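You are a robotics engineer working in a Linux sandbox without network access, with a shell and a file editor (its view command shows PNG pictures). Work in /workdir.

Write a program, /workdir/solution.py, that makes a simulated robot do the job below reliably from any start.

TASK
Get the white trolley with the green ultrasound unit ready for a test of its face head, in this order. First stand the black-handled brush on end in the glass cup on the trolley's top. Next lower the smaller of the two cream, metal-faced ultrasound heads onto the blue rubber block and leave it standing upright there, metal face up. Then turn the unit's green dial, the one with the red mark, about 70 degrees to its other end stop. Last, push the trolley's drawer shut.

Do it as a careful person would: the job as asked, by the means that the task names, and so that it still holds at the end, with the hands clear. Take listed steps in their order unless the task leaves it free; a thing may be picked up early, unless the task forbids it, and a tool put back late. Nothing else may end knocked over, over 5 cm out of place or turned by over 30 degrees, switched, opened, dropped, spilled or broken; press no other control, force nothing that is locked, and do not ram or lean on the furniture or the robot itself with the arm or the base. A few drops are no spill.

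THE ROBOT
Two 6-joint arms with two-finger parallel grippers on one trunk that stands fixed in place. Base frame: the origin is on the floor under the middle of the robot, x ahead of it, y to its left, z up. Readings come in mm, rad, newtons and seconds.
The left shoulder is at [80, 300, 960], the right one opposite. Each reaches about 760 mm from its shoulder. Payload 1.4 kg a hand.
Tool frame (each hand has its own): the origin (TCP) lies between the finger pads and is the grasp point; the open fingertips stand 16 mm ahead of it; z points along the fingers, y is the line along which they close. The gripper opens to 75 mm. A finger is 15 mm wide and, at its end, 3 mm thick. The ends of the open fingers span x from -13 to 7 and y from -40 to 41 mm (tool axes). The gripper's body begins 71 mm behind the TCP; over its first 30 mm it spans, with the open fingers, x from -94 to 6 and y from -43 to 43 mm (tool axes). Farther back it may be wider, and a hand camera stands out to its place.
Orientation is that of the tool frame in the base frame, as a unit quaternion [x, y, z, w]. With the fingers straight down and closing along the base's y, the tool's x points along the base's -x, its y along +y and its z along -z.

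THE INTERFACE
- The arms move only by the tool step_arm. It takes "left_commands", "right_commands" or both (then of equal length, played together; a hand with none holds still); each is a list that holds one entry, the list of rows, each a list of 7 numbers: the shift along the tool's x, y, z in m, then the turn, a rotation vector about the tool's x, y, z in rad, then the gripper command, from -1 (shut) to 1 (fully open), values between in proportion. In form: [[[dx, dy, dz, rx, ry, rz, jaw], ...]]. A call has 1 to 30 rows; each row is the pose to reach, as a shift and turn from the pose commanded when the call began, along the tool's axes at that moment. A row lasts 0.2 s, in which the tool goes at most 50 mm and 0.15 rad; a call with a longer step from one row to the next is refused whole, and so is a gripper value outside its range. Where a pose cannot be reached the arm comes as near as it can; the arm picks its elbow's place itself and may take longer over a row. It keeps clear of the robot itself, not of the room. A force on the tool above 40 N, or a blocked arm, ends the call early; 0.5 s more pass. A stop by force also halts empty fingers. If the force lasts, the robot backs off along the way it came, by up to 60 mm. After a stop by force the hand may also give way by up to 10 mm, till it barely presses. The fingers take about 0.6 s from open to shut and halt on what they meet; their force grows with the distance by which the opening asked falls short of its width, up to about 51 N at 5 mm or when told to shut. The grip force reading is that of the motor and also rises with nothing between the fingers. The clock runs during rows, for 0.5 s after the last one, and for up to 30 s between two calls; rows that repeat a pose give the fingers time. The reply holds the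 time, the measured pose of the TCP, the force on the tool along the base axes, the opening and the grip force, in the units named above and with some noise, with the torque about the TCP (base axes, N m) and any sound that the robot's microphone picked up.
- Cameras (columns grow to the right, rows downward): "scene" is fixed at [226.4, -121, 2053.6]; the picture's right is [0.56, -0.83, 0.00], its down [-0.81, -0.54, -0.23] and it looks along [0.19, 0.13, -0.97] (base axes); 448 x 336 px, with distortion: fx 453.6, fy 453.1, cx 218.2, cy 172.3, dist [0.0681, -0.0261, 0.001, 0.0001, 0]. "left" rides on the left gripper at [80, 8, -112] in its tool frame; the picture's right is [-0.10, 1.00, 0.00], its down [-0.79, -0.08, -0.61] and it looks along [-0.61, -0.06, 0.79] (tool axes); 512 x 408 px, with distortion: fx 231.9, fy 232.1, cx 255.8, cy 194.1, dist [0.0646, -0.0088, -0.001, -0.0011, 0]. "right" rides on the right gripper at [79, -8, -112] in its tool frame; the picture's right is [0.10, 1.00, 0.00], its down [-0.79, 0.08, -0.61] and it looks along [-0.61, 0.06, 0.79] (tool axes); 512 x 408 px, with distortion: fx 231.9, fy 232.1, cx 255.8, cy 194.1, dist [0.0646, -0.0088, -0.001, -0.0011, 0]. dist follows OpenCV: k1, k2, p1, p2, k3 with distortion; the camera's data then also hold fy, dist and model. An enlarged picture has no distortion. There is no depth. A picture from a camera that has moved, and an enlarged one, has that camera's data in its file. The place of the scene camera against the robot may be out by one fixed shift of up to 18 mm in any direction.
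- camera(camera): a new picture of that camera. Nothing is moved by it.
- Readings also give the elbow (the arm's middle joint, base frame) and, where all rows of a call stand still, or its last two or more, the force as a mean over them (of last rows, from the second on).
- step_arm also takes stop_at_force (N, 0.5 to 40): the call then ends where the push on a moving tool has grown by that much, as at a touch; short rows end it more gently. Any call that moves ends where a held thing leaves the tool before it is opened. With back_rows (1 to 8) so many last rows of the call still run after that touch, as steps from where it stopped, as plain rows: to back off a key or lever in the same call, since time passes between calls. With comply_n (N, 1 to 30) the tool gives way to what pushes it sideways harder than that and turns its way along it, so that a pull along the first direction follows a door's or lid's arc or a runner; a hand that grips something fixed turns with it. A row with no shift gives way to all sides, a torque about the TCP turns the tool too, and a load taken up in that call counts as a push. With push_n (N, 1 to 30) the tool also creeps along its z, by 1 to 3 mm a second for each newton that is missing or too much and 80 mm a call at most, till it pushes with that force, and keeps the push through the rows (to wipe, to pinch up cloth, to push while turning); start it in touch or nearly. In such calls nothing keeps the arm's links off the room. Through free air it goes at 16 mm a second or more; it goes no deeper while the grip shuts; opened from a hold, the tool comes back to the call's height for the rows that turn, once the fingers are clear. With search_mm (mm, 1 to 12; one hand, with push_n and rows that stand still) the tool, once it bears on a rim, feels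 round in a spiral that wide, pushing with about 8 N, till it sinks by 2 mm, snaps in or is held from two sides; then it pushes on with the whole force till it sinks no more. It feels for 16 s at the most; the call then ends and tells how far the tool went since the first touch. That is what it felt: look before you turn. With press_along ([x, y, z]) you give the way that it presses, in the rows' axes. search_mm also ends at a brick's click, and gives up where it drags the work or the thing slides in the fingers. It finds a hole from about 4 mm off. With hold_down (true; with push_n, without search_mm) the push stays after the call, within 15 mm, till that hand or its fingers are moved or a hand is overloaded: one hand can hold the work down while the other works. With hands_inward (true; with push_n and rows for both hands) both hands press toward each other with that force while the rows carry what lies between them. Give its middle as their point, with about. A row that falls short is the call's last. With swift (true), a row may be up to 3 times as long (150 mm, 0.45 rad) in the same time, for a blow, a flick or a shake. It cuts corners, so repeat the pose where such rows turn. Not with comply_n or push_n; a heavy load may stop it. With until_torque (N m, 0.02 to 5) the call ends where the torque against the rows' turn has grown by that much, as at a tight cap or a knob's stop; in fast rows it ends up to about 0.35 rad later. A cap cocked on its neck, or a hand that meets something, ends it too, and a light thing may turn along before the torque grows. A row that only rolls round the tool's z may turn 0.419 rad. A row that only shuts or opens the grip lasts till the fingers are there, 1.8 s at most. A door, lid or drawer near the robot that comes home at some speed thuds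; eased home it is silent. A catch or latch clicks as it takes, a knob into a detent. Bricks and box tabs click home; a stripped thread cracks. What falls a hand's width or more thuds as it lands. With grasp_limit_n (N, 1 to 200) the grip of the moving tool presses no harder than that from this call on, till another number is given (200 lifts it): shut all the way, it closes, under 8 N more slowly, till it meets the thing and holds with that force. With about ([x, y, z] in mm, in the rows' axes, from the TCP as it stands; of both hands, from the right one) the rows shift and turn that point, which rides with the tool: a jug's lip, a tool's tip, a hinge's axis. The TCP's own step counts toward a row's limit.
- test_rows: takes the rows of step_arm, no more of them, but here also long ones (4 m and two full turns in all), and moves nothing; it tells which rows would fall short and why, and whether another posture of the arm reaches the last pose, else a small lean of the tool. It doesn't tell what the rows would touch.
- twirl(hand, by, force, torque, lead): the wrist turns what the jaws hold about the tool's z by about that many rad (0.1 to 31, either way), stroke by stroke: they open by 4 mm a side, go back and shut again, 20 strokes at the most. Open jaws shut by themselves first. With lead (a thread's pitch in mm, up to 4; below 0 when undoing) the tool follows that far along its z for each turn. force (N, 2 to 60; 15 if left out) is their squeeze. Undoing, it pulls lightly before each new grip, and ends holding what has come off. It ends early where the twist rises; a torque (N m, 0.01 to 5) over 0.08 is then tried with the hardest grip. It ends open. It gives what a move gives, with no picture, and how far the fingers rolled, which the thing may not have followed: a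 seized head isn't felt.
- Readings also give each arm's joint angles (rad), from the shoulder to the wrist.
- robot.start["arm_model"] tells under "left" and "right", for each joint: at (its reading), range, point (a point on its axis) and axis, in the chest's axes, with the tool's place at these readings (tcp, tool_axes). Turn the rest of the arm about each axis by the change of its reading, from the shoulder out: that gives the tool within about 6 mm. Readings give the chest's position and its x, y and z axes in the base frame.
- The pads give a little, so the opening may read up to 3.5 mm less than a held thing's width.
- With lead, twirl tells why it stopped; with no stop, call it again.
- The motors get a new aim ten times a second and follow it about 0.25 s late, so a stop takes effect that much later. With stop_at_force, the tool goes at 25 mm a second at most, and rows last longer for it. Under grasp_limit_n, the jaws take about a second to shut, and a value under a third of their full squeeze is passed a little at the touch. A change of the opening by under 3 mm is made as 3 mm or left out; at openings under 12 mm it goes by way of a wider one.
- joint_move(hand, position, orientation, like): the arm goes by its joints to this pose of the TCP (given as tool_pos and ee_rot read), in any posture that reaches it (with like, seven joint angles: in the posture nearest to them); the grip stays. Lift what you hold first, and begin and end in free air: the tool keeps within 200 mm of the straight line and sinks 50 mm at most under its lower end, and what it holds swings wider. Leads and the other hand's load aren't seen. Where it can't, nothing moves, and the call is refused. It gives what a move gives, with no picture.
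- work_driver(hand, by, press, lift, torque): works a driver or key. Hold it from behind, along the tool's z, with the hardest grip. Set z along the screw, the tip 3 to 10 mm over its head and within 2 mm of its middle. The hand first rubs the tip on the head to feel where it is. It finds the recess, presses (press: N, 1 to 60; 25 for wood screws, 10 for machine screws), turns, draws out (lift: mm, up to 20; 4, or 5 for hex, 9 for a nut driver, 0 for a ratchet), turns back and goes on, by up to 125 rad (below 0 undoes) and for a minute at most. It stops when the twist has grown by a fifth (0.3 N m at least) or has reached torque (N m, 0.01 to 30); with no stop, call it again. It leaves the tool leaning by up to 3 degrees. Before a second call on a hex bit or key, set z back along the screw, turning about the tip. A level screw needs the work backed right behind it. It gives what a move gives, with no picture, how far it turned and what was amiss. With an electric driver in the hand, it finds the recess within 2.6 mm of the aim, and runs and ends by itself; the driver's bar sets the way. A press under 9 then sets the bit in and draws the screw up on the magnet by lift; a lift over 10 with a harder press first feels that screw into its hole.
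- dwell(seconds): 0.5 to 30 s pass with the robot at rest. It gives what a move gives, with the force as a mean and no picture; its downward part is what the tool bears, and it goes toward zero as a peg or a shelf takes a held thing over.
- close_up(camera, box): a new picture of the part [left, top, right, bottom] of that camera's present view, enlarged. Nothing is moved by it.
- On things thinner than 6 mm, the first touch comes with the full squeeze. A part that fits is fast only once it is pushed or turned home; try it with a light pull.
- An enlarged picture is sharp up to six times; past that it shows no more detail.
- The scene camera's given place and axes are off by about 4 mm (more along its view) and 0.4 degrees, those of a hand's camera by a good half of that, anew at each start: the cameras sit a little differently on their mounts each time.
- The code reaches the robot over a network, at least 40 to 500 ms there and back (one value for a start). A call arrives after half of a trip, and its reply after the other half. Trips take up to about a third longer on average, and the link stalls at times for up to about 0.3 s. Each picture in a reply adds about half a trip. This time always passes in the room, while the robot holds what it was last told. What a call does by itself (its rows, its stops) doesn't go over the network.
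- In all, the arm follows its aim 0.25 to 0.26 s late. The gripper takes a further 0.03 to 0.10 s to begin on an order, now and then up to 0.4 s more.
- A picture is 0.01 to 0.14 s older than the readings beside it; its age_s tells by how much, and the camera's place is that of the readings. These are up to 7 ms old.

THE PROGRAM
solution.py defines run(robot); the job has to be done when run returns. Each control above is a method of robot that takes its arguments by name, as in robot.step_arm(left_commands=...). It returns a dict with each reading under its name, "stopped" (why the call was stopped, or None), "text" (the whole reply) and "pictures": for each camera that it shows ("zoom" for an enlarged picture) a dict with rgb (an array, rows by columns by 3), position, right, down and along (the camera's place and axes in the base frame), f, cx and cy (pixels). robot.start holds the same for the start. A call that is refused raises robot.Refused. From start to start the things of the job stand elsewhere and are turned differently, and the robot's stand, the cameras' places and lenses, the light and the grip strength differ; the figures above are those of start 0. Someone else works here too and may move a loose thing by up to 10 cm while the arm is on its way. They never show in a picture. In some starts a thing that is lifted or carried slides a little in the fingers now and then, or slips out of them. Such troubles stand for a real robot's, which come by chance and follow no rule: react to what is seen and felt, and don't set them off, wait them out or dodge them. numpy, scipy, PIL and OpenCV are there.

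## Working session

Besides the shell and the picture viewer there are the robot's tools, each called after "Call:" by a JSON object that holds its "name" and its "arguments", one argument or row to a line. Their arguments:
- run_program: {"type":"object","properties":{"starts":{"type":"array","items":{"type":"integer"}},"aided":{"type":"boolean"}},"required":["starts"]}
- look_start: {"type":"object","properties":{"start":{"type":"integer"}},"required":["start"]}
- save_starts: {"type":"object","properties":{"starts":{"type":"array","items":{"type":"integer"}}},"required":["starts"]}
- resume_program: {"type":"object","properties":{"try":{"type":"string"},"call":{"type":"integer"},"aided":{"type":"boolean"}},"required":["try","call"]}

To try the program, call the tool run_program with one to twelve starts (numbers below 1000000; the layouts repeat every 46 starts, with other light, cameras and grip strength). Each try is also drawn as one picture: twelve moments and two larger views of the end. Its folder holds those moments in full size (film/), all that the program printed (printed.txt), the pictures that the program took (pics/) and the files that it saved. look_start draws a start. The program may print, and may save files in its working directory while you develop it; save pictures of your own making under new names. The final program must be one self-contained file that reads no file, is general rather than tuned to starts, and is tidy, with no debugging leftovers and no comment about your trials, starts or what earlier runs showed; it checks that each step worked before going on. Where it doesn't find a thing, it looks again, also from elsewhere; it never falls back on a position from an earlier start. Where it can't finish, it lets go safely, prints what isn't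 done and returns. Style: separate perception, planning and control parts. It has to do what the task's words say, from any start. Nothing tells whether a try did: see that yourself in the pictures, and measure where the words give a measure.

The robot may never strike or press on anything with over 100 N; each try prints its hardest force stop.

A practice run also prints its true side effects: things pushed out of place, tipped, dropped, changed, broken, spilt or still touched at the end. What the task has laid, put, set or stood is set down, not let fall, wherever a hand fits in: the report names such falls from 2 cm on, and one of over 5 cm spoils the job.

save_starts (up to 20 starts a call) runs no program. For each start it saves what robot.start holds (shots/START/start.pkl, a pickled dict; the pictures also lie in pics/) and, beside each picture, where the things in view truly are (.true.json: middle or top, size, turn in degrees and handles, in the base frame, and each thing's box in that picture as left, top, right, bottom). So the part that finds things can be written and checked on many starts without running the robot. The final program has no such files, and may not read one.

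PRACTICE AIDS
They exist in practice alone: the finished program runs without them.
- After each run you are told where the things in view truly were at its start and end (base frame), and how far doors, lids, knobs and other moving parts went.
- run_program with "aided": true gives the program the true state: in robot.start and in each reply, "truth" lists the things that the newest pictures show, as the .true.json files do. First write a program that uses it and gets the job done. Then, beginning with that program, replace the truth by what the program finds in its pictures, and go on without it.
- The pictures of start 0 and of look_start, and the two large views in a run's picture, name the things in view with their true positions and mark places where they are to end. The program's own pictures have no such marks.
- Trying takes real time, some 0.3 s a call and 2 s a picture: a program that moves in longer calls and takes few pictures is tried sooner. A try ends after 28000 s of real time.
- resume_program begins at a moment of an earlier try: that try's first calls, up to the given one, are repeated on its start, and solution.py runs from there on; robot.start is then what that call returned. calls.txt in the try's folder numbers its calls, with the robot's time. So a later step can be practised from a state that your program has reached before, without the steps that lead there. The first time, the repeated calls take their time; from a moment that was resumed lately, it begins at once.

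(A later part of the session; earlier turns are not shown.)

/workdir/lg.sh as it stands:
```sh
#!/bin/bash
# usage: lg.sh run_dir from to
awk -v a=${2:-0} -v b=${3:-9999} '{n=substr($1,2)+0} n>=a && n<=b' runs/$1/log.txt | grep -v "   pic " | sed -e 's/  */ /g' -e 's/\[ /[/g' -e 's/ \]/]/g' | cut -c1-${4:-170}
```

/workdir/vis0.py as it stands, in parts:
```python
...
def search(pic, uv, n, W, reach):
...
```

Call:
{"name": "run_program", "arguments": {
  "starts": [161,172,173,174,175,177,178,179,181,182,183],
  "aided": true
}}

```text
start 161: the program ran to its end; ended at 232 s after 124 calls; force stops 0; side effects: none; picture: runs/026_start161/film.png
truly, at the start (base frame, mm): mask brush middle [481.0, -29.0, 770.0], turned -49.0 degrees; stick cup middle [487.0, 233.0, 810.0], turned -47.0 degrees; face ultrasound head middle [378.0, 81.0, 834.0], turned -135.0 degrees; test block middle [410.0, 170.0, 783.0], turned -135.0 degrees; ultrasound unit head dial middle [660.0, -146.0, 853.0], turned to 0.0 degrees (shut 0.0, open 70.0); white trolley drawer middle [505.0, -61.0, 671.0], slid to 100.0 (shut 0.0, open 270.0); lip wands box middle [548.0, 315.0, 796.0], turned -45.0 degrees; ultrasound unit power button middle [479.0, 48.0, 857.0], slid to -0.0 (shut 0.0, open 2.0); ultrasound unit start button middle [578.0, -51.0, 857.0], slid to -0.0 (shut 0.0, open 2.0); eye shield middle [426.0, 103.0, 654.0], turned -49.0 degrees; ultrasound unit cord middle [687.0, 326.0, 763.0]; body ultrasound head middle [598.0, 194.0, 1106.0], turned -135.0 degrees; gel pad sachet middle [556.0, -120.0, 651.0], turned -42.0 degrees; gel pad sachet middle [624.0, -188.0, 651.0], turned -42.0 degrees; eye shield middle [379.0, 53.0, 654.0], turned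 -41.0 degrees; gel pad sachet middle [489.0, -53.0, 651.0], turned -46.0 degrees
truly, at the end (base frame, mm): mask brush middle [504.0, 242.0, 850.0], turned 24.0 degrees; stick cup middle [488.0, 233.0, 810.0], turned -47.0 degrees; face ultrasound head middle [410.0, 169.0, 870.0], turned -150.0 degrees; test block middle [410.0, 170.0, 783.0], turned -135.0 degrees; ultrasound unit head dial middle [660.0, -146.0, 853.0], turned to 70.0 degrees (shut 0.0, open 70.0); white trolley drawer middle [576.0, 10.0, 671.0], slid to 0.0 (shut 0.0, open 270.0); lip wands box middle [548.0, 315.0, 796.0], turned -45.0 degrees; body ultrasound head middle [598.0, 194.0, 1106.0], turned -135.0 degrees
truly, parts that move: ultrasound unit head dial turns from 0 (shut) to 70 (open) degrees: 0 at the start, 0 to 70 on the way, 70 at the end; white trolley drawer slides from 0 (shut) to 270 (open) mm: 100 at the start, 0 to 100 on the way, 0 at the end; ultrasound unit power button slides from 0 (shut) to 2 (open) mm: -0 at the start, -0 to -0 on the way, -0 at the end; ultrasound unit start button slides from 0 (shut) to 2 (open) mm: -0 at the start, -0 to -0 on the way, -0 at the end
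The job is done.
calls 124 pics 64 393s

start 172: the program ran to its end; ended at 270 s after 145 calls; force stops 0; side effects: none; picture: runs/026_start172/film.png
truly, at the start (base frame, mm): mask brush middle [557.0, -93.0, 770.0], turned 120.0 degrees; stick cup middle [477.0, 251.0, 810.0], turned -135.0 degrees; face ultrasound head middle [378.0, 81.0, 834.0], turned -135.0 degrees; test block middle [410.0, 170.0, 783.0], turned -135.0 degrees; ultrasound unit head dial middle [660.0, -146.0, 853.0], turned to 0.0 degrees (shut 0.0, open 70.0); white trolley drawer middle [505.0, -61.0, 671.0], slid to 100.0 (shut 0.0, open 270.0); lip wands box middle [548.0, 315.0, 796.0], turned -45.0 degrees; ultrasound unit power button middle [479.0, 48.0, 857.0], slid to -0.0 (shut 0.0, open 2.0); eye shield middle [426.0, 103.0, 654.0], turned -49.0 degrees; ultrasound unit start button middle [578.0, -51.0, 857.0], slid to -0.0 (shut 0.0, open 2.0); body ultrasound head middle [598.0, 194.0, 1106.0], turned -135.0 degrees; gel pad sachet middle [556.0, -120.0, 651.0], turned -42.0 degrees; eye shield middle [379.0, 53.0, 654.0], turned -41.0 degrees; gel pad sachet middle [624.0, -188.0, 651.0], turned -42.0 degrees; gel pad sachet middle [489.0, -53.0, 651.0], turned -46.0 degrees; ultrasound unit middle [672.0, 42.0, 979.0], turned -45.0 degrees
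truly, at the end (base frame, mm): mask brush middle [577.0, -46.0, 770.0], turned 119.0 degrees; stick cup middle [477.0, 251.0, 810.0], turned -135.0 degrees; face ultrasound head middle [378.0, 81.0, 834.0], turned -135.0 degrees; test block middle [410.0, 170.0, 783.0], turned -135.0 degrees; ultrasound unit head dial middle [660.0, -146.0, 853.0], turned to 0.0 degrees (shut 0.0, open 70.0); white trolley drawer middle [505.0, -61.0, 671.0], slid to 100.0 (shut 0.0, open 270.0); lip wands box middle [548.0, 315.0, 796.0], turned -45.0 degrees; body ultrasound head middle [598.0, 194.0, 1106.0], turned -135.0 degrees
truly, parts that move: ultrasound unit head dial turns from 0 (shut) to 70 (open) degrees: 0 at the start, 0 to 0 on the way, 0 at the end; white trolley drawer slides from 0 (shut) to 270 (open) mm: 100 at the start, 100 to 100 on the way, 100 at the end; ultrasound unit power button slides from 0 (shut) to 2 (open) mm: -0 at the start, -0 to -0 on the way, -0 at the end; ultrasound unit start button slides from 0 (shut) to 2 (open) mm: -0 at the start, -0 to -0 on the way, -0 at the end
Setback: the brush is not where it was
Setback: the brush is not where it was
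Setback: the brush is not where it was
Setback: the brush is not where it was
Setback: the brush is not where it was
Setback: the brush is not where it was
Setback: the brush is not where it was
Setback: the brush is not where it was
Setback: the brush is not where it was
Setback: the brush is not where it was
Stopped: no attempt worked. Not done: stand the brush in the cup; set the face head on the block; turn the dial; shut the drawer; see that it all still holds
calls 145 pics 94 467s

start 173: the program ran to its end; ended at 237 s after 129 calls; force stops 0; side effects: none; picture: runs/026_start173/film.png
truly, at the start (base frame, mm): mask brush middle [576.0, -125.0, 770.0], turned -34.0 degrees; stick cup middle [478.0, 262.0, 810.0], turned 140.0 degrees; face ultrasound head middle [378.0, 81.0, 834.0], turned -135.0 degrees; test block middle [410.0, 170.0, 783.0], turned -135.0 degrees; ultrasound unit head dial middle [660.0, -146.0, 853.0], turned to 0.0 degrees (shut 0.0, open 70.0); white trolley drawer middle [505.0, -61.0, 671.0], slid to 100.0 (shut 0.0, open 270.0); lip wands box middle [548.0, 315.0, 796.0], turned -45.0 degrees; ultrasound unit power button middle [479.0, 48.0, 857.0], slid to -0.0 (shut 0.0, open 2.0); eye shield middle [426.0, 103.0, 654.0], turned -49.0 degrees; ultrasound unit start button middle [578.0, -51.0, 857.0], slid to -0.0 (shut 0.0, open 2.0); ultrasound unit cord middle [687.0, 326.0, 763.0]; body ultrasound head middle [598.0, 194.0, 1106.0], turned -135.0 degrees; gel pad sachet middle [556.0, -120.0, 651.0], turned -42.0 degrees; eye shield middle [379.0, 53.0, 654.0], turned -41.0 degrees; gel pad sachet middle [624.0, -188.0, 651.0], turned -42.0 degrees; gel pad sachet middle [489.0, -53.0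, 651.0], turned -46.0 degrees
truly, at the end (base frame, mm): mask brush middle [487.0, 278.0, 850.0], turned 71.0 degrees; stick cup middle [478.0, 262.0, 810.0], turned 139.0 degrees; face ultrasound head middle [407.0, 171.0, 870.0], turned -150.0 degrees; test block middle [410.0, 170.0, 783.0], turned -135.0 degrees; ultrasound unit head dial middle [660.0, -146.0, 853.0], turned to 70.0 degrees (shut 0.0, open 70.0); white trolley drawer middle [576.0, 10.0, 671.0], slid to 0.0 (shut 0.0, open 270.0); lip wands box middle [548.0, 315.0, 796.0], turned -45.0 degrees; body ultrasound head middle [598.0, 194.0, 1106.0], turned -135.0 degrees
truly, parts that move: ultrasound unit head dial turns from 0 (shut) to 70 (open) degrees: 0 at the start, 0 to 70 on the way, 70 at the end; white trolley drawer slides from 0 (shut) to 270 (open) mm: 100 at the start, 0 to 100 on the way, 0 at the end; ultrasound unit power button slides from 0 (shut) to 2 (open) mm: -0 at the start, -0 to -0 on the way, -0 at the end; ultrasound unit start button slides from 0 (shut) to 2 (open) mm: -0 at the start, -0 to -0 on the way, -0 at the end
The job is done.
calls 129 pics 64 413s

start 174: the program ran to its end; ended at 322 s after 155 calls; force stops 0; side effects: none; picture: runs/026_start174/film.png
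truly, at the start (base frame, mm): mask brush middle [574.0, -178.0, 770.0], turned -39.0 degrees; stick cup middle [491.0, 173.0, 810.0], turned 47.0 degrees; face ultrasound head middle [421.0, -30.0, 834.0], turned 139.0 degrees; test block middle [410.0, 99.0, 783.0], turned -135.0 degrees; ultrasound unit head dial middle [660.0, -217.0, 853.0], turned to 0.0 degrees (shut 0.0, open 70.0); white trolley drawer middle [505.0, -131.0, 671.0], slid to 100.0 (shut 0.0, open 270.0); lip wands box middle [548.0, 244.0, 796.0], turned -45.0 degrees; ultrasound unit start button middle [578.0, -122.0, 857.0], slid to -0.0 (shut 0.0, open 2.0); ultrasound unit power button middle [479.0, -23.0, 857.0], slid to -0.0 (shut 0.0, open 2.0); gel pad sachet middle [556.0, -191.0, 651.0], turned -42.0 degrees; gel pad sachet middle [489.0, -124.0, 651.0], turned -46.0 degrees; ultrasound unit cord middle [687.0, 255.0, 763.0]; gel pad sachet middle [624.0, -259.0, 651.0], turned -42.0 degrees; eye shield middle [426.0, 32.0, 654.0], turned -49.0 degrees; body ultrasound head middle [598.0, 124.0, 1106.0], turned -135.0 degrees; eye shield middle [379.0, -18.0, 654.0], turned -41.0 degrees
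truly, at the end (base frame, mm): mask brush middle [505.0, 185.0, 849.0], turned 43.0 degrees; stick cup middle [491.0, 173.0, 810.0], turned 47.0 degrees; face ultrasound head middle [412.0, 99.0, 870.0], turned 108.0 degrees; test block middle [410.0, 99.0, 783.0], turned -135.0 degrees; ultrasound unit head dial middle [660.0, -217.0, 853.0], turned to 70.0 degrees (shut 0.0, open 70.0); white trolley drawer middle [576.0, -61.0, 671.0], slid to -0.0 (shut 0.0, open 270.0); lip wands box middle [548.0, 244.0, 796.0], turned -45.0 degrees; body ultrasound head middle [598.0, 124.0, 1106.0], turned -135.0 degrees
truly, parts that move: ultrasound unit head dial turns from 0 (shut) to 70 (open) degrees: 0 at the start, 0 to 70 on the way, 70 at the end; white trolley drawer slides from 0 (shut) to 270 (open) mm: 100 at the start, -0 to 100 on the way, -0 at the end; ultrasound unit start button slides from 0 (shut) to 2 (open) mm: -0 at the start, -0 to -0 on the way, -0 at the end; ultrasound unit power button slides from 0 (shut) to 2 (open) mm: -0 at the start, -0 to -0 on the way, -0 at the end
Setback: the brush is not where it was
The job is done.
calls 155 pics 73 505s

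start 175: the program ran to its end; ended at 232 s after 127 calls; force stops 0; side effects: none; picture: runs/026_start175/film.png
truly, at the start (base frame, mm): mask brush middle [546.0, -87.0, 770.0], turned -45.0 degrees; stick cup middle [506.0, 240.0, 810.0], turned -143.0 degrees; face ultrasound head middle [378.0, 81.0, 834.0], turned -135.0 degrees; test block middle [410.0, 170.0, 783.0], turned -135.0 degrees; ultrasound unit head dial middle [660.0, -146.0, 853.0], turned to 0.0 degrees (shut 0.0, open 70.0); white trolley drawer middle [505.0, -61.0, 671.0], slid to 100.0 (shut 0.0, open 270.0); lip wands box middle [548.0, 315.0, 796.0], turned -45.0 degrees; ultrasound unit power button middle [479.0, 48.0, 857.0], slid to -0.0 (shut 0.0, open 2.0); ultrasound unit start button middle [578.0, -51.0, 857.0], slid to -0.0 (shut 0.0, open 2.0); ultrasound unit cord middle [687.0, 326.0, 763.0]; eye shield middle [426.0, 103.0, 654.0], turned -49.0 degrees; body ultrasound head middle [598.0, 194.0, 1106.0], turned -135.0 degrees; gel pad sachet middle [556.0, -120.0, 651.0], turned -42.0 degrees; gel pad sachet middle [624.0, -188.0, 651.0], turned -42.0 degrees; eye shield middle [379.0, 53.0, 654.0], turned -41.0 degrees; gel pad sachet middle [489.0, -53.0, 651.0], turned -46.0 degrees
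truly, at the end (base frame, mm): mask brush middle [505.0, 260.0, 853.0], turned 101.0 degrees; stick cup middle [506.0, 240.0, 810.0], turned -143.0 degrees; face ultrasound head middle [413.0, 168.0, 870.0], turned -150.0 degrees; test block middle [410.0, 170.0, 783.0], turned -135.0 degrees; ultrasound unit head dial middle [660.0, -146.0, 853.0], turned to 70.0 degrees (shut 0.0, open 70.0); white trolley drawer middle [576.0, 10.0, 671.0], slid to 0.0 (shut 0.0, open 270.0); lip wands box middle [548.0, 315.0, 796.0], turned -45.0 degrees; body ultrasound head middle [598.0, 194.0, 1106.0], turned -135.0 degrees
truly, parts that move: ultrasound unit head dial turns from 0 (shut) to 70 (open) degrees: 0 at the start, 0 to 70 on the way, 70 at the end; white trolley drawer slides from 0 (shut) to 270 (open) mm: 100 at the start, 0 to 100 on the way, 0 at the end; ultrasound unit power button slides from 0 (shut) to 2 (open) mm: -0 at the start, -0 to -0 on the way, -0 at the end; ultrasound unit start button slides from 0 (shut) to 2 (open) mm: -0 at the start, -0 to -0 on the way, -0 at the end
The job is done.
calls 127 pics 61 399s

start 177: the program ran to its end; ended at 345 s after 172 calls; force stops 0; side effects: none; picture: runs/026_start177/film.png
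truly, at the start (base frame, mm): mask brush middle [543.0, -63.0, 770.0], turned 137.0 degrees; stick cup middle [494.0, 233.0, 810.0], turned -47.0 degrees; face ultrasound head middle [444.0, 30.0, 834.0], turned -132.0 degrees; test block middle [410.0, 170.0, 783.0], turned -135.0 degrees; ultrasound unit head dial middle [660.0, -146.0, 853.0], turned to 0.0 degrees (shut 0.0, open 70.0); white trolley drawer middle [505.0, -61.0, 671.0], slid to 100.0 (shut 0.0, open 270.0); lip wands box middle [548.0, 315.0, 796.0], turned -45.0 degrees; ultrasound unit power button middle [479.0, 48.0, 857.0], slid to -0.0 (shut 0.0, open 2.0); eye shield middle [426.0, 103.0, 654.0], turned -49.0 degrees; ultrasound unit start button middle [578.0, -51.0, 857.0], slid to -0.0 (shut 0.0, open 2.0); ultrasound unit cord middle [687.0, 326.0, 763.0]; body ultrasound head middle [598.0, 194.0, 1106.0], turned -135.0 degrees; gel pad sachet middle [556.0, -120.0, 651.0], turned -42.0 degrees; eye shield middle [379.0, 53.0, 654.0], turned -41.0 degrees; gel pad sachet middle [624.0, -188.0, 651.0], turned -42.0 degrees; gel pad sachet middle [489.0, -53.0, 651.0], turned -46.0 degrees
truly, at the end (base frame, mm): mask brush middle [510.0, 249.0, 854.0], turned 48.0 degrees; stick cup middle [494.0, 233.0, 810.0], turned -47.0 degrees; face ultrasound head middle [411.0, 172.0, 870.0], turned -151.0 degrees; test block middle [410.0, 170.0, 783.0], turned -135.0 degrees; ultrasound unit head dial middle [660.0, -146.0, 853.0], turned to 69.7 degrees (shut 0.0, open 70.0); white trolley drawer middle [576.0, 10.0, 671.0], slid to 0.0 (shut 0.0, open 270.0); lip wands box middle [548.0, 315.0, 796.0], turned -45.0 degrees; body ultrasound head middle [598.0, 194.0, 1106.0],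 turned -135.0 degrees
truly, parts that move: ultrasound unit head dial turns from 0 (shut) to 70 (open) degrees: 0 at the start, 0 to 70 on the way, 69.7 at the end; white trolley drawer slides from 0 (shut) to 270 (open) mm: 100 at the start, 0 to 100 on the way, 0 at the end; ultrasound unit power button slides from 0 (shut) to 2 (open) mm: -0 at the start, -0 to -0 on the way, -0 at the end; ultrasound unit start button slides from 0 (shut) to 2 (open) mm: -0 at the start, -0 to -0 on the way, -0 at the end
Setback: the right arm was stopped: stopped in row 7 (right hand): the held thing left the tool; the commanded pose is now the measured one
Setback: the right arm was stopped: stopped in row 10 (right hand): the held thing left the tool; the commanded pose is now the measured one
Setback: the head is not in the fingers
The job is done.
calls 172 pics 76 531s

start 178: the program ran to its end; ended at 240 s after 122 calls; force stops 0; side effects: none; picture: runs/026_start178/film.png
truly, at the start (base frame, mm): mask brush middle [538.0, -59.0, 770.0], turned 143.0 degrees; stick cup middle [494.0, 240.0, 810.0], turned 74.0 degrees; face ultrasound head middle [378.0, 81.0, 834.0], turned -135.0 degrees; test block middle [410.0, 170.0, 783.0], turned -135.0 degrees; ultrasound unit head dial middle [660.0, -146.0, 853.0], turned to 0.0 degrees (shut 0.0, open 70.0); white trolley drawer middle [505.0, -61.0, 671.0], slid to 100.0 (shut 0.0, open 270.0); lip wands box middle [548.0, 315.0, 796.0], turned -45.0 degrees; ultrasound unit power button middle [479.0, 48.0, 857.0], slid to -0.0 (shut 0.0, open 2.0); eye shield middle [426.0, 103.0, 654.0], turned -49.0 degrees; ultrasound unit start button middle [578.0, -51.0, 857.0], slid to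 -0.0 (shut 0.0, open 2.0); ultrasound unit cord middle [687.0, 326.0, 763.0]; body ultrasound head middle [598.0, 194.0, 1106.0], turned -135.0 degrees; gel pad sachet middle [556.0, -120.0, 651.0], turned -42.0 degrees; eye shield middle [379.0, 53.0, 654.0], turned -41.0 degrees; gel pad sachet middle [624.0, -188.0, 651.0], turned -42.0 degrees; gel pad sachet middle [489.0, -53.0, 651.0], turned -46.0 degrees
truly, at the end (base frame, mm): mask brush middle [501.0, 222.0, 848.0], turned -69.0 degrees; stick cup middle [494.0, 240.0, 810.0], turned 74.0 degrees; face ultrasound head middle [406.0, 168.0, 870.0], turned -135.0 degrees; test block middle [410.0, 170.0, 783.0], turned -135.0 degrees; ultrasound unit head dial middle [660.0, -146.0, 853.0], turned to 70.0 degrees (shut 0.0, open 70.0); white trolley drawer middle [576.0, 10.0, 671.0], slid to 0.0 (shut 0.0, open 270.0); lip wands box middle [548.0, 315.0, 796.0], turned -45.0 degrees; body ultrasound head middle [598.0, 194.0, 1106.0], turned -135.0 degrees
truly, parts that move: ultrasound unit head dial turns from 0 (shut) to 70 (open) degrees: 0 at the start, 0 to 70 on the way, 70 at the end; white trolley drawer slides from 0 (shut) to 270 (open) mm: 100 at the start, 0 to 100 on the way, 0 at the end; ultrasound unit power button slides from 0 (shut) to 2 (open) mm: -0 at the start, -0 to -0 on the way, -0 at the end; ultrasound unit start button slides from 0 (shut) to 2 (open) mm: -0 at the start, -0 to -0 on the way, -0 at the end
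The job is done.
calls 122 pics 61 399s

start 179: the program ran to its end; ended at 265 s after 123 calls; force stops 0; side effects: none; picture: runs/026_start179/film.png
truly, at the start (base frame, mm): mask brush middle [527.0, -82.0, 770.0], turned -45.0 degrees; stick cup middle [513.0, 223.0, 810.0], turned 46.0 degrees; face ultrasound head middle [414.0, 46.0, 834.0], turned -135.0 degrees; test block middle [445.0, 134.0, 783.0], turned -135.0 degrees; ultrasound unit head dial middle [695.0, -181.0, 853.0], turned to 0.0 degrees (shut 0.0, open 70.0); white trolley drawer middle [540.0, -96.0, 671.0], slid to 100.0 (shut 0.0, open 270.0); lip wands box middle [583.0, 279.0, 796.0], turned -45.0 degrees; ultrasound unit start button middle [614.0, -86.0, 857.0], slid to -0.0 (shut 0.0, open 2.0); ultrasound unit power button middle [515.0, 13.0, 857.0], slid to -0.0 (shut 0.0, open 2.0); eye shield middle [461.0, 67.0, 654.0], turned -49.0 degrees; gel pad sachet middle [592.0, -156.0, 651.0], turned -42.0 degrees; gel pad sachet middle [525.0, -88.0, 651.0], turned -46.0 degrees; ultrasound unit cord middle [722.0, 291.0, 763.0]; gel pad sachet middle [659.0, -223.0, 651.0], turned -42.0 degrees; eye shield middle [415.0, 18.0, 654.0], turned -41.0 degrees; body ultrasound head middle [633.0, 159.0, 1106.0], turned -135.0 degrees
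truly, at the end (base frame, mm): mask brush middle [532.0, 221.0, 849.0], turned -9.0 degrees; stick cup middle [513.0, 223.0, 810.0], turned 46.0 degrees; face ultrasound head middle [442.0, 130.0, 870.0], turned -150.0 degrees; test block middle [445.0, 134.0, 783.0], turned -135.0 degrees; ultrasound unit head dial middle [695.0, -181.0, 853.0], turned to 69.8 degrees (shut 0.0, open 70.0); white trolley drawer middle [611.0, -25.0, 671.0], slid to 0.0 (shut 0.0, open 270.0); lip wands box middle [583.0, 279.0, 796.0], turned -45.0 degrees
truly, parts that move: ultrasound unit head dial turns from 0 (shut) to 70 (open) degrees: 0 at the start, 0 to 70 on the way, 69.8 at the end; white trolley drawer slides from 0 (shut) to 270 (open) mm: 100 at the start, 0 to 100 on the way, 0 at the end; ultrasound unit start button slides from 0 (shut) to 2 (open) mm: -0 at the start, -0 to -0 on the way, -0 at the end; ultrasound unit power button slides from 0 (shut) to 2 (open) mm: -0 at the start, -0 to -0 on the way, -0 at the end
The job is done.
calls 123 pics 58 418s

start 181: the program ran to its end; ended at 270 s after 119 calls; force stops 0; side effects: none; picture: runs/026_start181/film.png
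truly, at the start (base frame, mm): mask brush middle [582.0, -107.0, 770.0], turned 127.0 degrees; stick cup middle [477.0, 251.0, 810.0], turned -135.0 degrees; face ultrasound head middle [423.0, 30.0, 834.0], turned -44.0 degrees; test block middle [410.0, 170.0, 783.0], turned -135.0 degrees; ultrasound unit head dial middle [660.0, -146.0, 853.0], turned to 0.0 degrees (shut 0.0, open 70.0); white trolley drawer middle [505.0, -61.0, 671.0], slid to 100.0 (shut 0.0, open 270.0); lip wands box middle [548.0, 315.0, 796.0], turned -45.0 degrees; ultrasound unit power button middle [479.0, 48.0, 857.0], slid to -0.0 (shut 0.0, open 2.0); ultrasound unit start button middle [578.0, -51.0, 857.0], slid to -0.0 (shut 0.0, open 2.0); eye shield middle [426.0, 103.0, 654.0], turned -49.0 degrees; ultrasound unit cord middle [687.0, 326.0, 763.0]; body ultrasound head middle [598.0, 194.0, 1106.0], turned -135.0 degrees; gel pad sachet middle [556.0, -120.0, 651.0], turned -42.0 degrees; eye shield middle [379.0, 53.0, 654.0], turned -41.0 degrees; gel pad sachet middle [624.0, -188.0, 651.0], turned -42.0 degrees; gel pad sachet middle [489.0, -53.0, 651.0], turned -46.0 degrees
truly, at the end (base frame, mm): mask brush middle [489.0, 266.0, 849.0], turned 58.0 degrees; stick cup middle [477.0, 251.0, 810.0], turned -135.0 degrees; face ultrasound head middle [412.0, 168.0, 870.0], turned -75.0 degrees; test block middle [410.0, 170.0, 783.0], turned -135.0 degrees; ultrasound unit head dial middle [660.0, -146.0, 853.0], turned to 69.8 degrees (shut 0.0, open 70.0); white trolley drawer middle [576.0, 10.0, 671.0], slid to 0.0 (shut 0.0, open 270.0); lip wands box middle [548.0, 315.0, 796.0], turned -45.0 degrees; body ultrasound head middle [598.0, 194.0, 1106.0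], turned -135.0 degrees
truly, parts that move: ultrasound unit head dial turns from 0 (shut) to 70 (open) degrees: 0 at the start, 0 to 70 on the way, 69.8 at the end; white trolley drawer slides from 0 (shut) to 270 (open) mm: 100 at the start, 0 to 100 on the way, 0 at the end; ultrasound unit power button slides from 0 (shut) to 2 (open) mm: -0 at the start, -0 to -0 on the way, -0 at the end; ultrasound unit start button slides from 0 (shut) to 2 (open) mm: -0 at the start, -0 to -0 on the way, -0 at the end
The job is done.
calls 119 pics 59 435s

start 182: the program ran to its end; ended at 264 s after 150 calls; force stops 0; side effects: none; picture: runs/026_start182/film.png
truly, at the start (base frame, mm): mask brush middle [629.0, -169.0, 770.0], turned -30.0 degrees; stick cup middle [513.0, 216.0, 810.0], turned -135.0 degrees; face ultrasound head middle [479.0, -14.0, 834.0], turned -25.0 degrees; test block middle [445.0, 134.0, 783.0], turned -135.0 degrees; ultrasound unit head dial middle [695.0, -181.0, 853.0], turned to 0.0 degrees (shut 0.0, open 70.0); white trolley drawer middle [540.0, -96.0, 671.0], slid to 100.0 (shut 0.0, open 270.0); lip wands box middle [583.0, 279.0, 796.0], turned -45.0 degrees; ultrasound unit start button middle [614.0, -86.0, 857.0], slid to -0.0 (shut 0.0, open 2.0); ultrasound unit power button middle [515.0, 13.0, 857.0], slid to -0.0 (shut 0.0, open 2.0); eye shield middle [461.0, 67.0, 654.0], turned -49.0 degrees; gel pad sachet middle [592.0, -156.0, 651.0], turned -42.0 degrees; gel pad sachet middle [525.0, -88.0, 651.0], turned -46.0 degrees; ultrasound unit cord middle [722.0, 291.0, 763.0]; gel pad sachet middle [659.0, -223.0, 651.0], turned -42.0 degrees; eye shield middle [415.0, 18.0, 654.0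], turned -41.0 degrees; body ultrasound head middle [633.0, 159.0, 1106.0], turned -135.0 degrees
truly, at the end (base frame, mm): mask brush middle [522.0, 232.0, 851.0], turned 54.0 degrees; stick cup middle [513.0, 216.0, 810.0], turned -135.0 degrees; face ultrasound head middle [443.0, 134.0, 870.0], turned -40.0 degrees; test block middle [445.0, 134.0, 783.0], turned -135.0 degrees; ultrasound unit head dial middle [695.0, -181.0, 853.0], turned to 70.0 degrees (shut 0.0, open 70.0); white trolley drawer middle [611.0, -25.0, 671.0], slid to 0.0 (shut 0.0, open 270.0); lip wands box middle [583.0, 279.0, 796.0], turned -45.0 degrees
truly, parts that move: ultrasound unit head dial turns from 0 (shut) to 70 (open) degrees: 0 at the start, 0 to 70 on the way, 70 at the end; white trolley drawer slides from 0 (shut) to 270 (open) mm: 100 at the start, 0 to 100 on the way, 0 at the end; ultrasound unit start button slides from 0 (shut) to 2 (open) mm: -0 at the start, -0 to -0 on the way, -0 at the end; ultrasound unit power button slides from 0 (shut) to 2 (open) mm: -0 at the start, -0 to -0 on the way, -0 at the end
The job is done.
calls 150 pics 74 447s

start 183: the program ran to its end; ended at 331 s after 143 calls; force stops 0; side effects: none; picture: runs/026_start183/film.png
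truly, at the start (base frame, mm): mask brush middle [546.0, -87.0, 770.0], turned -45.0 degrees; stick cup middle [481.0, 262.0, 810.0], turned 150.0 degrees; face ultrasound head middle [425.0, 32.0, 834.0], turned 62.0 degrees; test block middle [410.0, 170.0, 783.0], turned -135.0 degrees; ultrasound unit head dial middle [660.0, -146.0, 853.0], turned to 0.0 degrees (shut 0.0, open 70.0); white trolley drawer middle [505.0, -61.0, 671.0], slid to 100.0 (shut 0.0, open 270.0); lip wands box middle [548.0, 315.0, 796.0], turned -45.0 degrees; ultrasound unit power button middle [479.0, 48.0, 857.0], slid to -0.0 (shut 0.0, open 2.0); eye shield middle [426.0, 103.0, 654.0], turned -49.0 degrees; ultrasound unit start button middle [578.0, -51.0, 857.0], slid to -0.0 (shut 0.0, open 2.0); body ultrasound head middle [598.0, 194.0, 1106.0], turned -135.0 degrees; gel pad sachet middle [556.0, -120.0, 651.0], turned -42.0 degrees; eye shield middle [379.0, 53.0, 654.0], turned -41.0 degrees; gel pad sachet middle [624.0, -188.0, 651.0], turned -42.0 degrees; gel pad sachet middle [489.0, -53.0, 651.0], turned -46.0 degrees; ultrasound unit middle [672.0, 42.0, 979.0], turned -45.0 degrees
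truly, at the end (base frame, mm): mask brush middle [492.0, 276.0, 851.0], turned 45.0 degrees; stick cup middle [481.0, 262.0, 810.0], turned 150.0 degrees; face ultrasound head middle [411.0, 166.0, 870.0], turned 32.0 degrees; test block middle [410.0, 170.0, 783.0], turned -135.0 degrees; ultrasound unit head dial middle [660.0, -146.0, 853.0], turned to 70.0 degrees (shut 0.0, open 70.0); white trolley drawer middle [576.0, 10.0, 671.0], slid to 0.0 (shut 0.0, open 270.0); lip wands box middle [548.0, 315.0, 796.0], turned -45.0 degrees; body ultrasound head middle [598.0, 194.0, 1106.0], turned -135.0 degrees
truly, parts that move: ultrasound unit head dial turns from 0 (shut) to 70 (open) degrees: 0 at the start, 0 to 70 on the way, 70 at the end; white trolley drawer slides from 0 (shut) to 270 (open) mm: 100 at the start, 0 to 100 on the way, 0 at the end; ultrasound unit power button slides from 0 (shut) to 2 (open) mm: -0 at the start, -0 to -0 on the way, -0 at the end; ultrasound unit start button slides from 0 (shut) to 2 (open) mm: -0 at the start, -0 to -0 on the way, -0 at the end
Setback: the brush is not where it was
The job is done.
calls 143 pics 71 515s
```

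```bash
cd /workdir && ./lg.sh 026_start172 20 70 200 | grep -v "plan_view\|settle" | sed -e 's/ultrasound //' | head -70; grep -n "pic" runs/026_start172/log.txt | sed -n 28,42p
```

```text
[20] travel right at [4.5 -59.2 1029.3] miss [0.6 -0.4 1.5] [0. -0.1 -0.3] w74.9 F[3.7 2. 2.7] dq [0. 0.1 0.5 0.3 0.2 -0.2] 4.2s
[21] align n264 f0.96 [0.1 -0.1 -0.3] [0.7 -0.1 -0.2]
[21] find_head Match(v[-189.95, 11.53] z765 s[99 99 131] f[98 74 65] e11559) 12.5s
[21] find_head Match(v[-189.92, 11.53] z765 s[99 99 131] f[98 74 65] e11558) 9.0s
[21] find_block Match(v[-230.05, 94.02, -0.03] z765 s[79] f[95] e6935) 4.5s
[21] find_cup Match(v[-240.23, 200.32] z765 s[99 68 97] f[89 99 66] e9776) 7.1s
[21] find_lying_brush Match(v[20.35, 25.04, 2.87] z770 s[99 99 99 79] f[97 75 95 81] e9987) 12.8s
[22] align n6 f0.40 [0. 0. 0.] [-0.1 0.3 -0.]
[22] align n8 f0.56 [0. 0.1 0.1] [-0.3 0.4 -0.3]
[24] find_drawer Match(v[103.12] z708 s[99 99] f[52 99] e96) 
[25] travel right at [5.3 -170.9 809.6] miss [0.1 -1.1 -2.3] [-0.2 0.1 0.1] w74.9 F[4. 1. -1.5] dq [0.1 -0.3 0.2 0.2 0.1 0.2] 3.1s
[27] align n72 f0.72 [-0. -0.1 -0.] [-0.4 -0.7 -0.6]
[27] align n72 f0.72 [-0. -0.1 -0.] [-0.3 -0.8 -0.6]
[28] find_drawer Match(v[101.73] z708 s[99 99] f[89 99] e883) 
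[31] find_lying_brush Match(v[21.7, 25.03, 2.86] z770 s[99 99 99 80] f[99 83 90 82] e2303) 
[31] plan_brush_shift Move(c6.2 right Plan(c1.1 clr22 p[90. 2. 782.5] z[7.1 24.9 -96.6]) Plan(c2.0 clr21 p[92. 3.4 782.8] z[-0. 34.2 -94.])) 7.1s
[32] grip (28.0,) right at [4.6 -172.2 808.9] w28.1 F[3.6 1.5 -1.8] 6.4s
[33] travel right at [87.8 -7.3 854.3] miss [0.3 -0.5 2.4] [0.1 -0.1 -0.1] w28.1 F[-5. -0.6 -1.7] dq [0. -0.4 -0.1 0.1 0.1 0.] 4.5s
[34] align n92 f0.85 [0. -0. 0.] [0.4 -3.9 -0.4]
[34] find_lying_brush Match(v[21.95, 24.4, 2.87] z770 s[99 83 0 69] f[98 92 0 76] e3713) 
[35] TRUE mask brush ((40, 62, 770), 164, 0)
[37] line right at [90.3 -0.3 802.9] miss [0.4 -0.3 2.5] [-0.3 0. 0.1] w28.1 F[-4.1 -1.1 -0.7] 5.5s
[38] align n60 f0.81 [-0. 0. 0.1] [0.1 0.3 -0.6]
[38] find_lying_brush Match(v[-4.31, -8.95, 2.96] z655 s[90 0 0 45] f[11 0 0 50] e365) 
[40] find_lying_brush Match(v[6.84, 68.87, 2.89] z770 s[63 0 0 28] f[98 0 0 75] e263) 
[40] PRINT Setback: the brush is not where it was
[43] find_lying_brush Match(v[10.88, 68.89, 2.87] z770 s[88 2 0 42] f[97 0 0 77] e2268) 
[44] travel right at [157.3 -155.7 940.9] miss [-1. -0.9 -3.8] [-0.6 0.7 0.1] w28.1 F[4.1 -2.3 -0.3] dq [0. -0.5 -0.1 0.6 -0.2 -0.2] 5.4s
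[46] align n192 f0.89 [0.1 0.1 0.] [-1.9 0.9 0.6]
[48] find_lying_brush Match(v[2.3, 71.07, 2.87] z770 s[99 47 1 58] f[93 81 71 78] e2117) 
[49] travel right at [91. -414.6 1041.4] miss [-1. -0.8 -0.7] [-0.2 0.3 -0.2] w28.1 F[2. -0.9 1.4] dq [0. -0.1 0.1 0.2 0.1 -0.2] 8.0s
[50] travel left at [26.5 -54.2 835.] miss [0.4 0.1 3.4] [-0. -0.2 0.1] w74.9 F[-3.6 6.4 -0.3] dq [-0. -0.3 0.2 -0.3 0. -0.] 7.4s
[51] align n88 f0.64 [0.1 -0.2 0.] [-0.6 -1.7 1.1]
[51] align n92 f0.67 [-0. -0.2 0.2] [-1.4 -2.6 1.4]
[52] align n24 f0.87 [0.1 0. -0.] [0.2 0.2 0.2]
[52] align n25 f0.91 [0.1 0. -0.1] [0.3 0.2 0.4]
[54] find_lying_brush Match(v[4.33, 69.42, 2.89] z770 s[93 13 0 53] f[93 40 0 76] e1814) 
[55] travel left at [-498.4 175. 1038.5] miss [0.7 -0.6 -0.6] [-0.1 -0.1 -0.2] w74.9 F[2.7 -1.1 0.6] dq [-0.1 0.1 0.2 -0.1 0.1 0.1] 9.3s
[56] travel right at [135.8 -188.5 969.7] miss [-0.2 -0. -0.5] [-0.1 -0.4 0.2] w28.1 F[-4.5 1.2 -1.6] dq [0.1 -0.2 -0.3 0.3 -0.2 0.2] 3.4s
[57] align n6 f0.41 [0. 0. 0.] [-0. 0.2 0.]
[57] align n9 f0.64 [0. 0.1 0.1] [-0.5 0.6 -0.4]
[58] align n244 f0.95 [0. -0. 0.] [-0.4 0.7 0.]
[59] find_lying_brush Match(v[1.75, 71.05, 2.87] z770 s[99 97 68 50] f[71 82 8 74] e1043) 
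[59] plan_brush_shift None 2.4s
[60] grip (28.0,) right at [135.7 -188.7 970.3] w28.1 F[-4.7 0.6 -1.4] 5.2s
[61] travel right at [111.3 10.4 853.4] miss [-0.3 0.7 3.4] [0.3 -0.3 0.] w28.1 F[-6.6 0.6 1.1] dq [0.1 -0.5 -0.2 0.1 0.1 0.] 4.6s
[62] align n74 f0.86 [0. -0. 0.] [-0.2 -0.5 0.5]
[62] find_lying_brush Match(v[3.16, 71.16, 2.87] z770 s[90 7 0 50] f[97 86 0 78] e2733) 
[64] find_lying_brush Match(v[2.67, 70.16, 2.88] z770 s[92 9 0 52] f[98 64 0 79] e485) 
[64] PRINT Setback: the brush is not where it was
[65] travel right at [91.9 -413.8 1041.3] miss [-0.1 0.1 -1.2] [-0.2 0.2 0.1] w28.1 F[2.7 0.1 0.6] dq [-0.1 -0.1 0.1 -0. 0.1 -0.] 5.3s
[67] align n88 f0.88 [-0. -0.1 -0.1] [0.5 0.3 -0.1]
[69] find_lying_brush Match(v[2.38, 71.05, 2.87] z770 s[90 82 50 51] f[99 77 22 80] e619) 
[69] plan_brush_shift None 2.9s
[70] grip (28.0,) right at [92.4 -413.6 1041.4] w28.1 F[1.2 -0.4 2.2] 5.2s
96:[48]    pic 28 scene [195, 170, 360, 294]
101:[51]    pic 29 left [0, 0, 512, 408]
104:[52]    pic 30 right [0, 0, 512, 408]
107:[53]    pic 31 right [247, 165, 427, 308]
108:[54]    pic 32 scene [195, 170, 360, 294]
113:[57]    pic 33 left [0, 0, 512, 408]
116:[58]    pic 34 right [0, 0, 512, 408]
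118:[59]    pic 35 scene [58, 43, 448, 336]
123:[62]    pic 36 right [0, 0, 512, 408]
126:[63]    pic 37 left [60, 186, 236, 326]
127:[64]    pic 38 scene [198, 154, 358, 275]
131:[66]    pic 39 left [60, 186, 236, 326]
132:[67]    pic 40 right [0, 0, 512, 408]
134:[68]    pic 41 right [258, 176, 435, 317]
135:[69]    pic 42 scene [198, 154, 358, 275]
```

```bash
cd /workdir && cat > t54.py <<'EOF'
import re, glob, numpy as np
n=0
for f in sorted(glob.glob('runs/0*/log.txt')):
    last={}; held=False; n+=1; prev=''
    for l in open(f):
        if 'grip (0, 35)' in l or 'grip (15' in l: held=True
        if re.search(r'grip \((28|70|52)',l): held=False
        m=re.search(r'\[(\d+)\]\s+TRUE (face ultrasound head|mask brush|stick cup|test block) \(\((.*?)\), (-?\d+), (\d+)',l)
        if m:
            p=np.array(m[3].split(','),float); nm=m[2].split()[-1]
            if nm in last and abs(p[2]-last[nm][0][2])<2 and np.linalg.norm(p-last[nm][0])>15 and p[2] in (770,834,810,783) and not held:
                print(f[5:-8],m[1],nm,last[nm][0][:2],last[nm][1],'->',p[:2],m[4],'d',p[:2]-last[nm][0][:2],'%.0f'%np.linalg.norm(p-last[nm][0]))
            last[nm]=(p,m[4])
print(n)
EOF
python t54.py
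```

```text
013_start7 26 brush [22.  6.] 193 -> [-2. 70.] 191 d [-24.  64.] 68
016_start19 37 brush [47. 11.] 0 -> [51. 29.] -20 d [ 4. 18.] 18
016_start3 36 brush [42. 10.] 165 -> [48. 65.] 180 d [ 6. 55.] 55
016_start3 63 brush [48. 51.] 179 -> [47. 18.] 180 d [ -1. -33.] 33
017_start24 31 brush [-10.  11.] 6 -> [83. 33.] 6 d [93. 22.] 96
018_start47 35 brush [128.  13.] -13 -> [190.  26.] -13 d [62. 13.] 63
022_start101 36 brush [47. 11.] 0 -> [47. 62.] 2 d [ 0. 51.] 51
022_start101 51 brush [47. 62.] 2 -> [42.  8.] 3 d [ -5. -54.] 54
022_start103 36 brush [42.  9.] 184 -> [43. 66.] 178 d [ 1. 57.] 57
022_start103 51 brush [42. 65.] 178 -> [39.  8.] 178 d [ -3. -57.] 57
022_start117 37 brush [-25.  16.] 4 -> [-25.  62.] 0 d [ 0. 46.] 46
022_start117 52 brush [-25.  62.] 0 -> [-27.   8.] 0 d [ -2. -54.] 54
023_start152 36 brush [119.  10.] 179 -> [174.  64.] 178 d [55. 54.] 77
023_start152 58 brush [175.  63.] 178 -> [170.   9.] 179 d [ -5. -54.] 54
025_start160 36 brush [47. 11.] 0 -> [113.  14.] 0 d [66.  3.] 66
025_start161 32 brush [-40.   6.] -4 -> [24. 28.] -4 d [64. 22.] 68
025_start165 33 brush [65. 21.] -14 -> [98. 57.] -10 d [33. 36.] 49
025_start165 53 brush [101.  59.] -10 -> [98. 10.] -12 d [ -3. -49.] 49
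025_start168 32 brush [-45.   4.] 176 -> [43. 45.] 176 d [88. 41.] 97
026_start172 35 brush [59. 14.] 165 -> [40. 62.] 164 d [-19.  48.] 52
026_start174 31 brush [82. 16.] 6 -> [128.  45.] 6 d [46. 29.] 54
026_start183 35 brush [47. 11.] 0 -> [124.  39.] 2 d [77. 28.] 82
78
```

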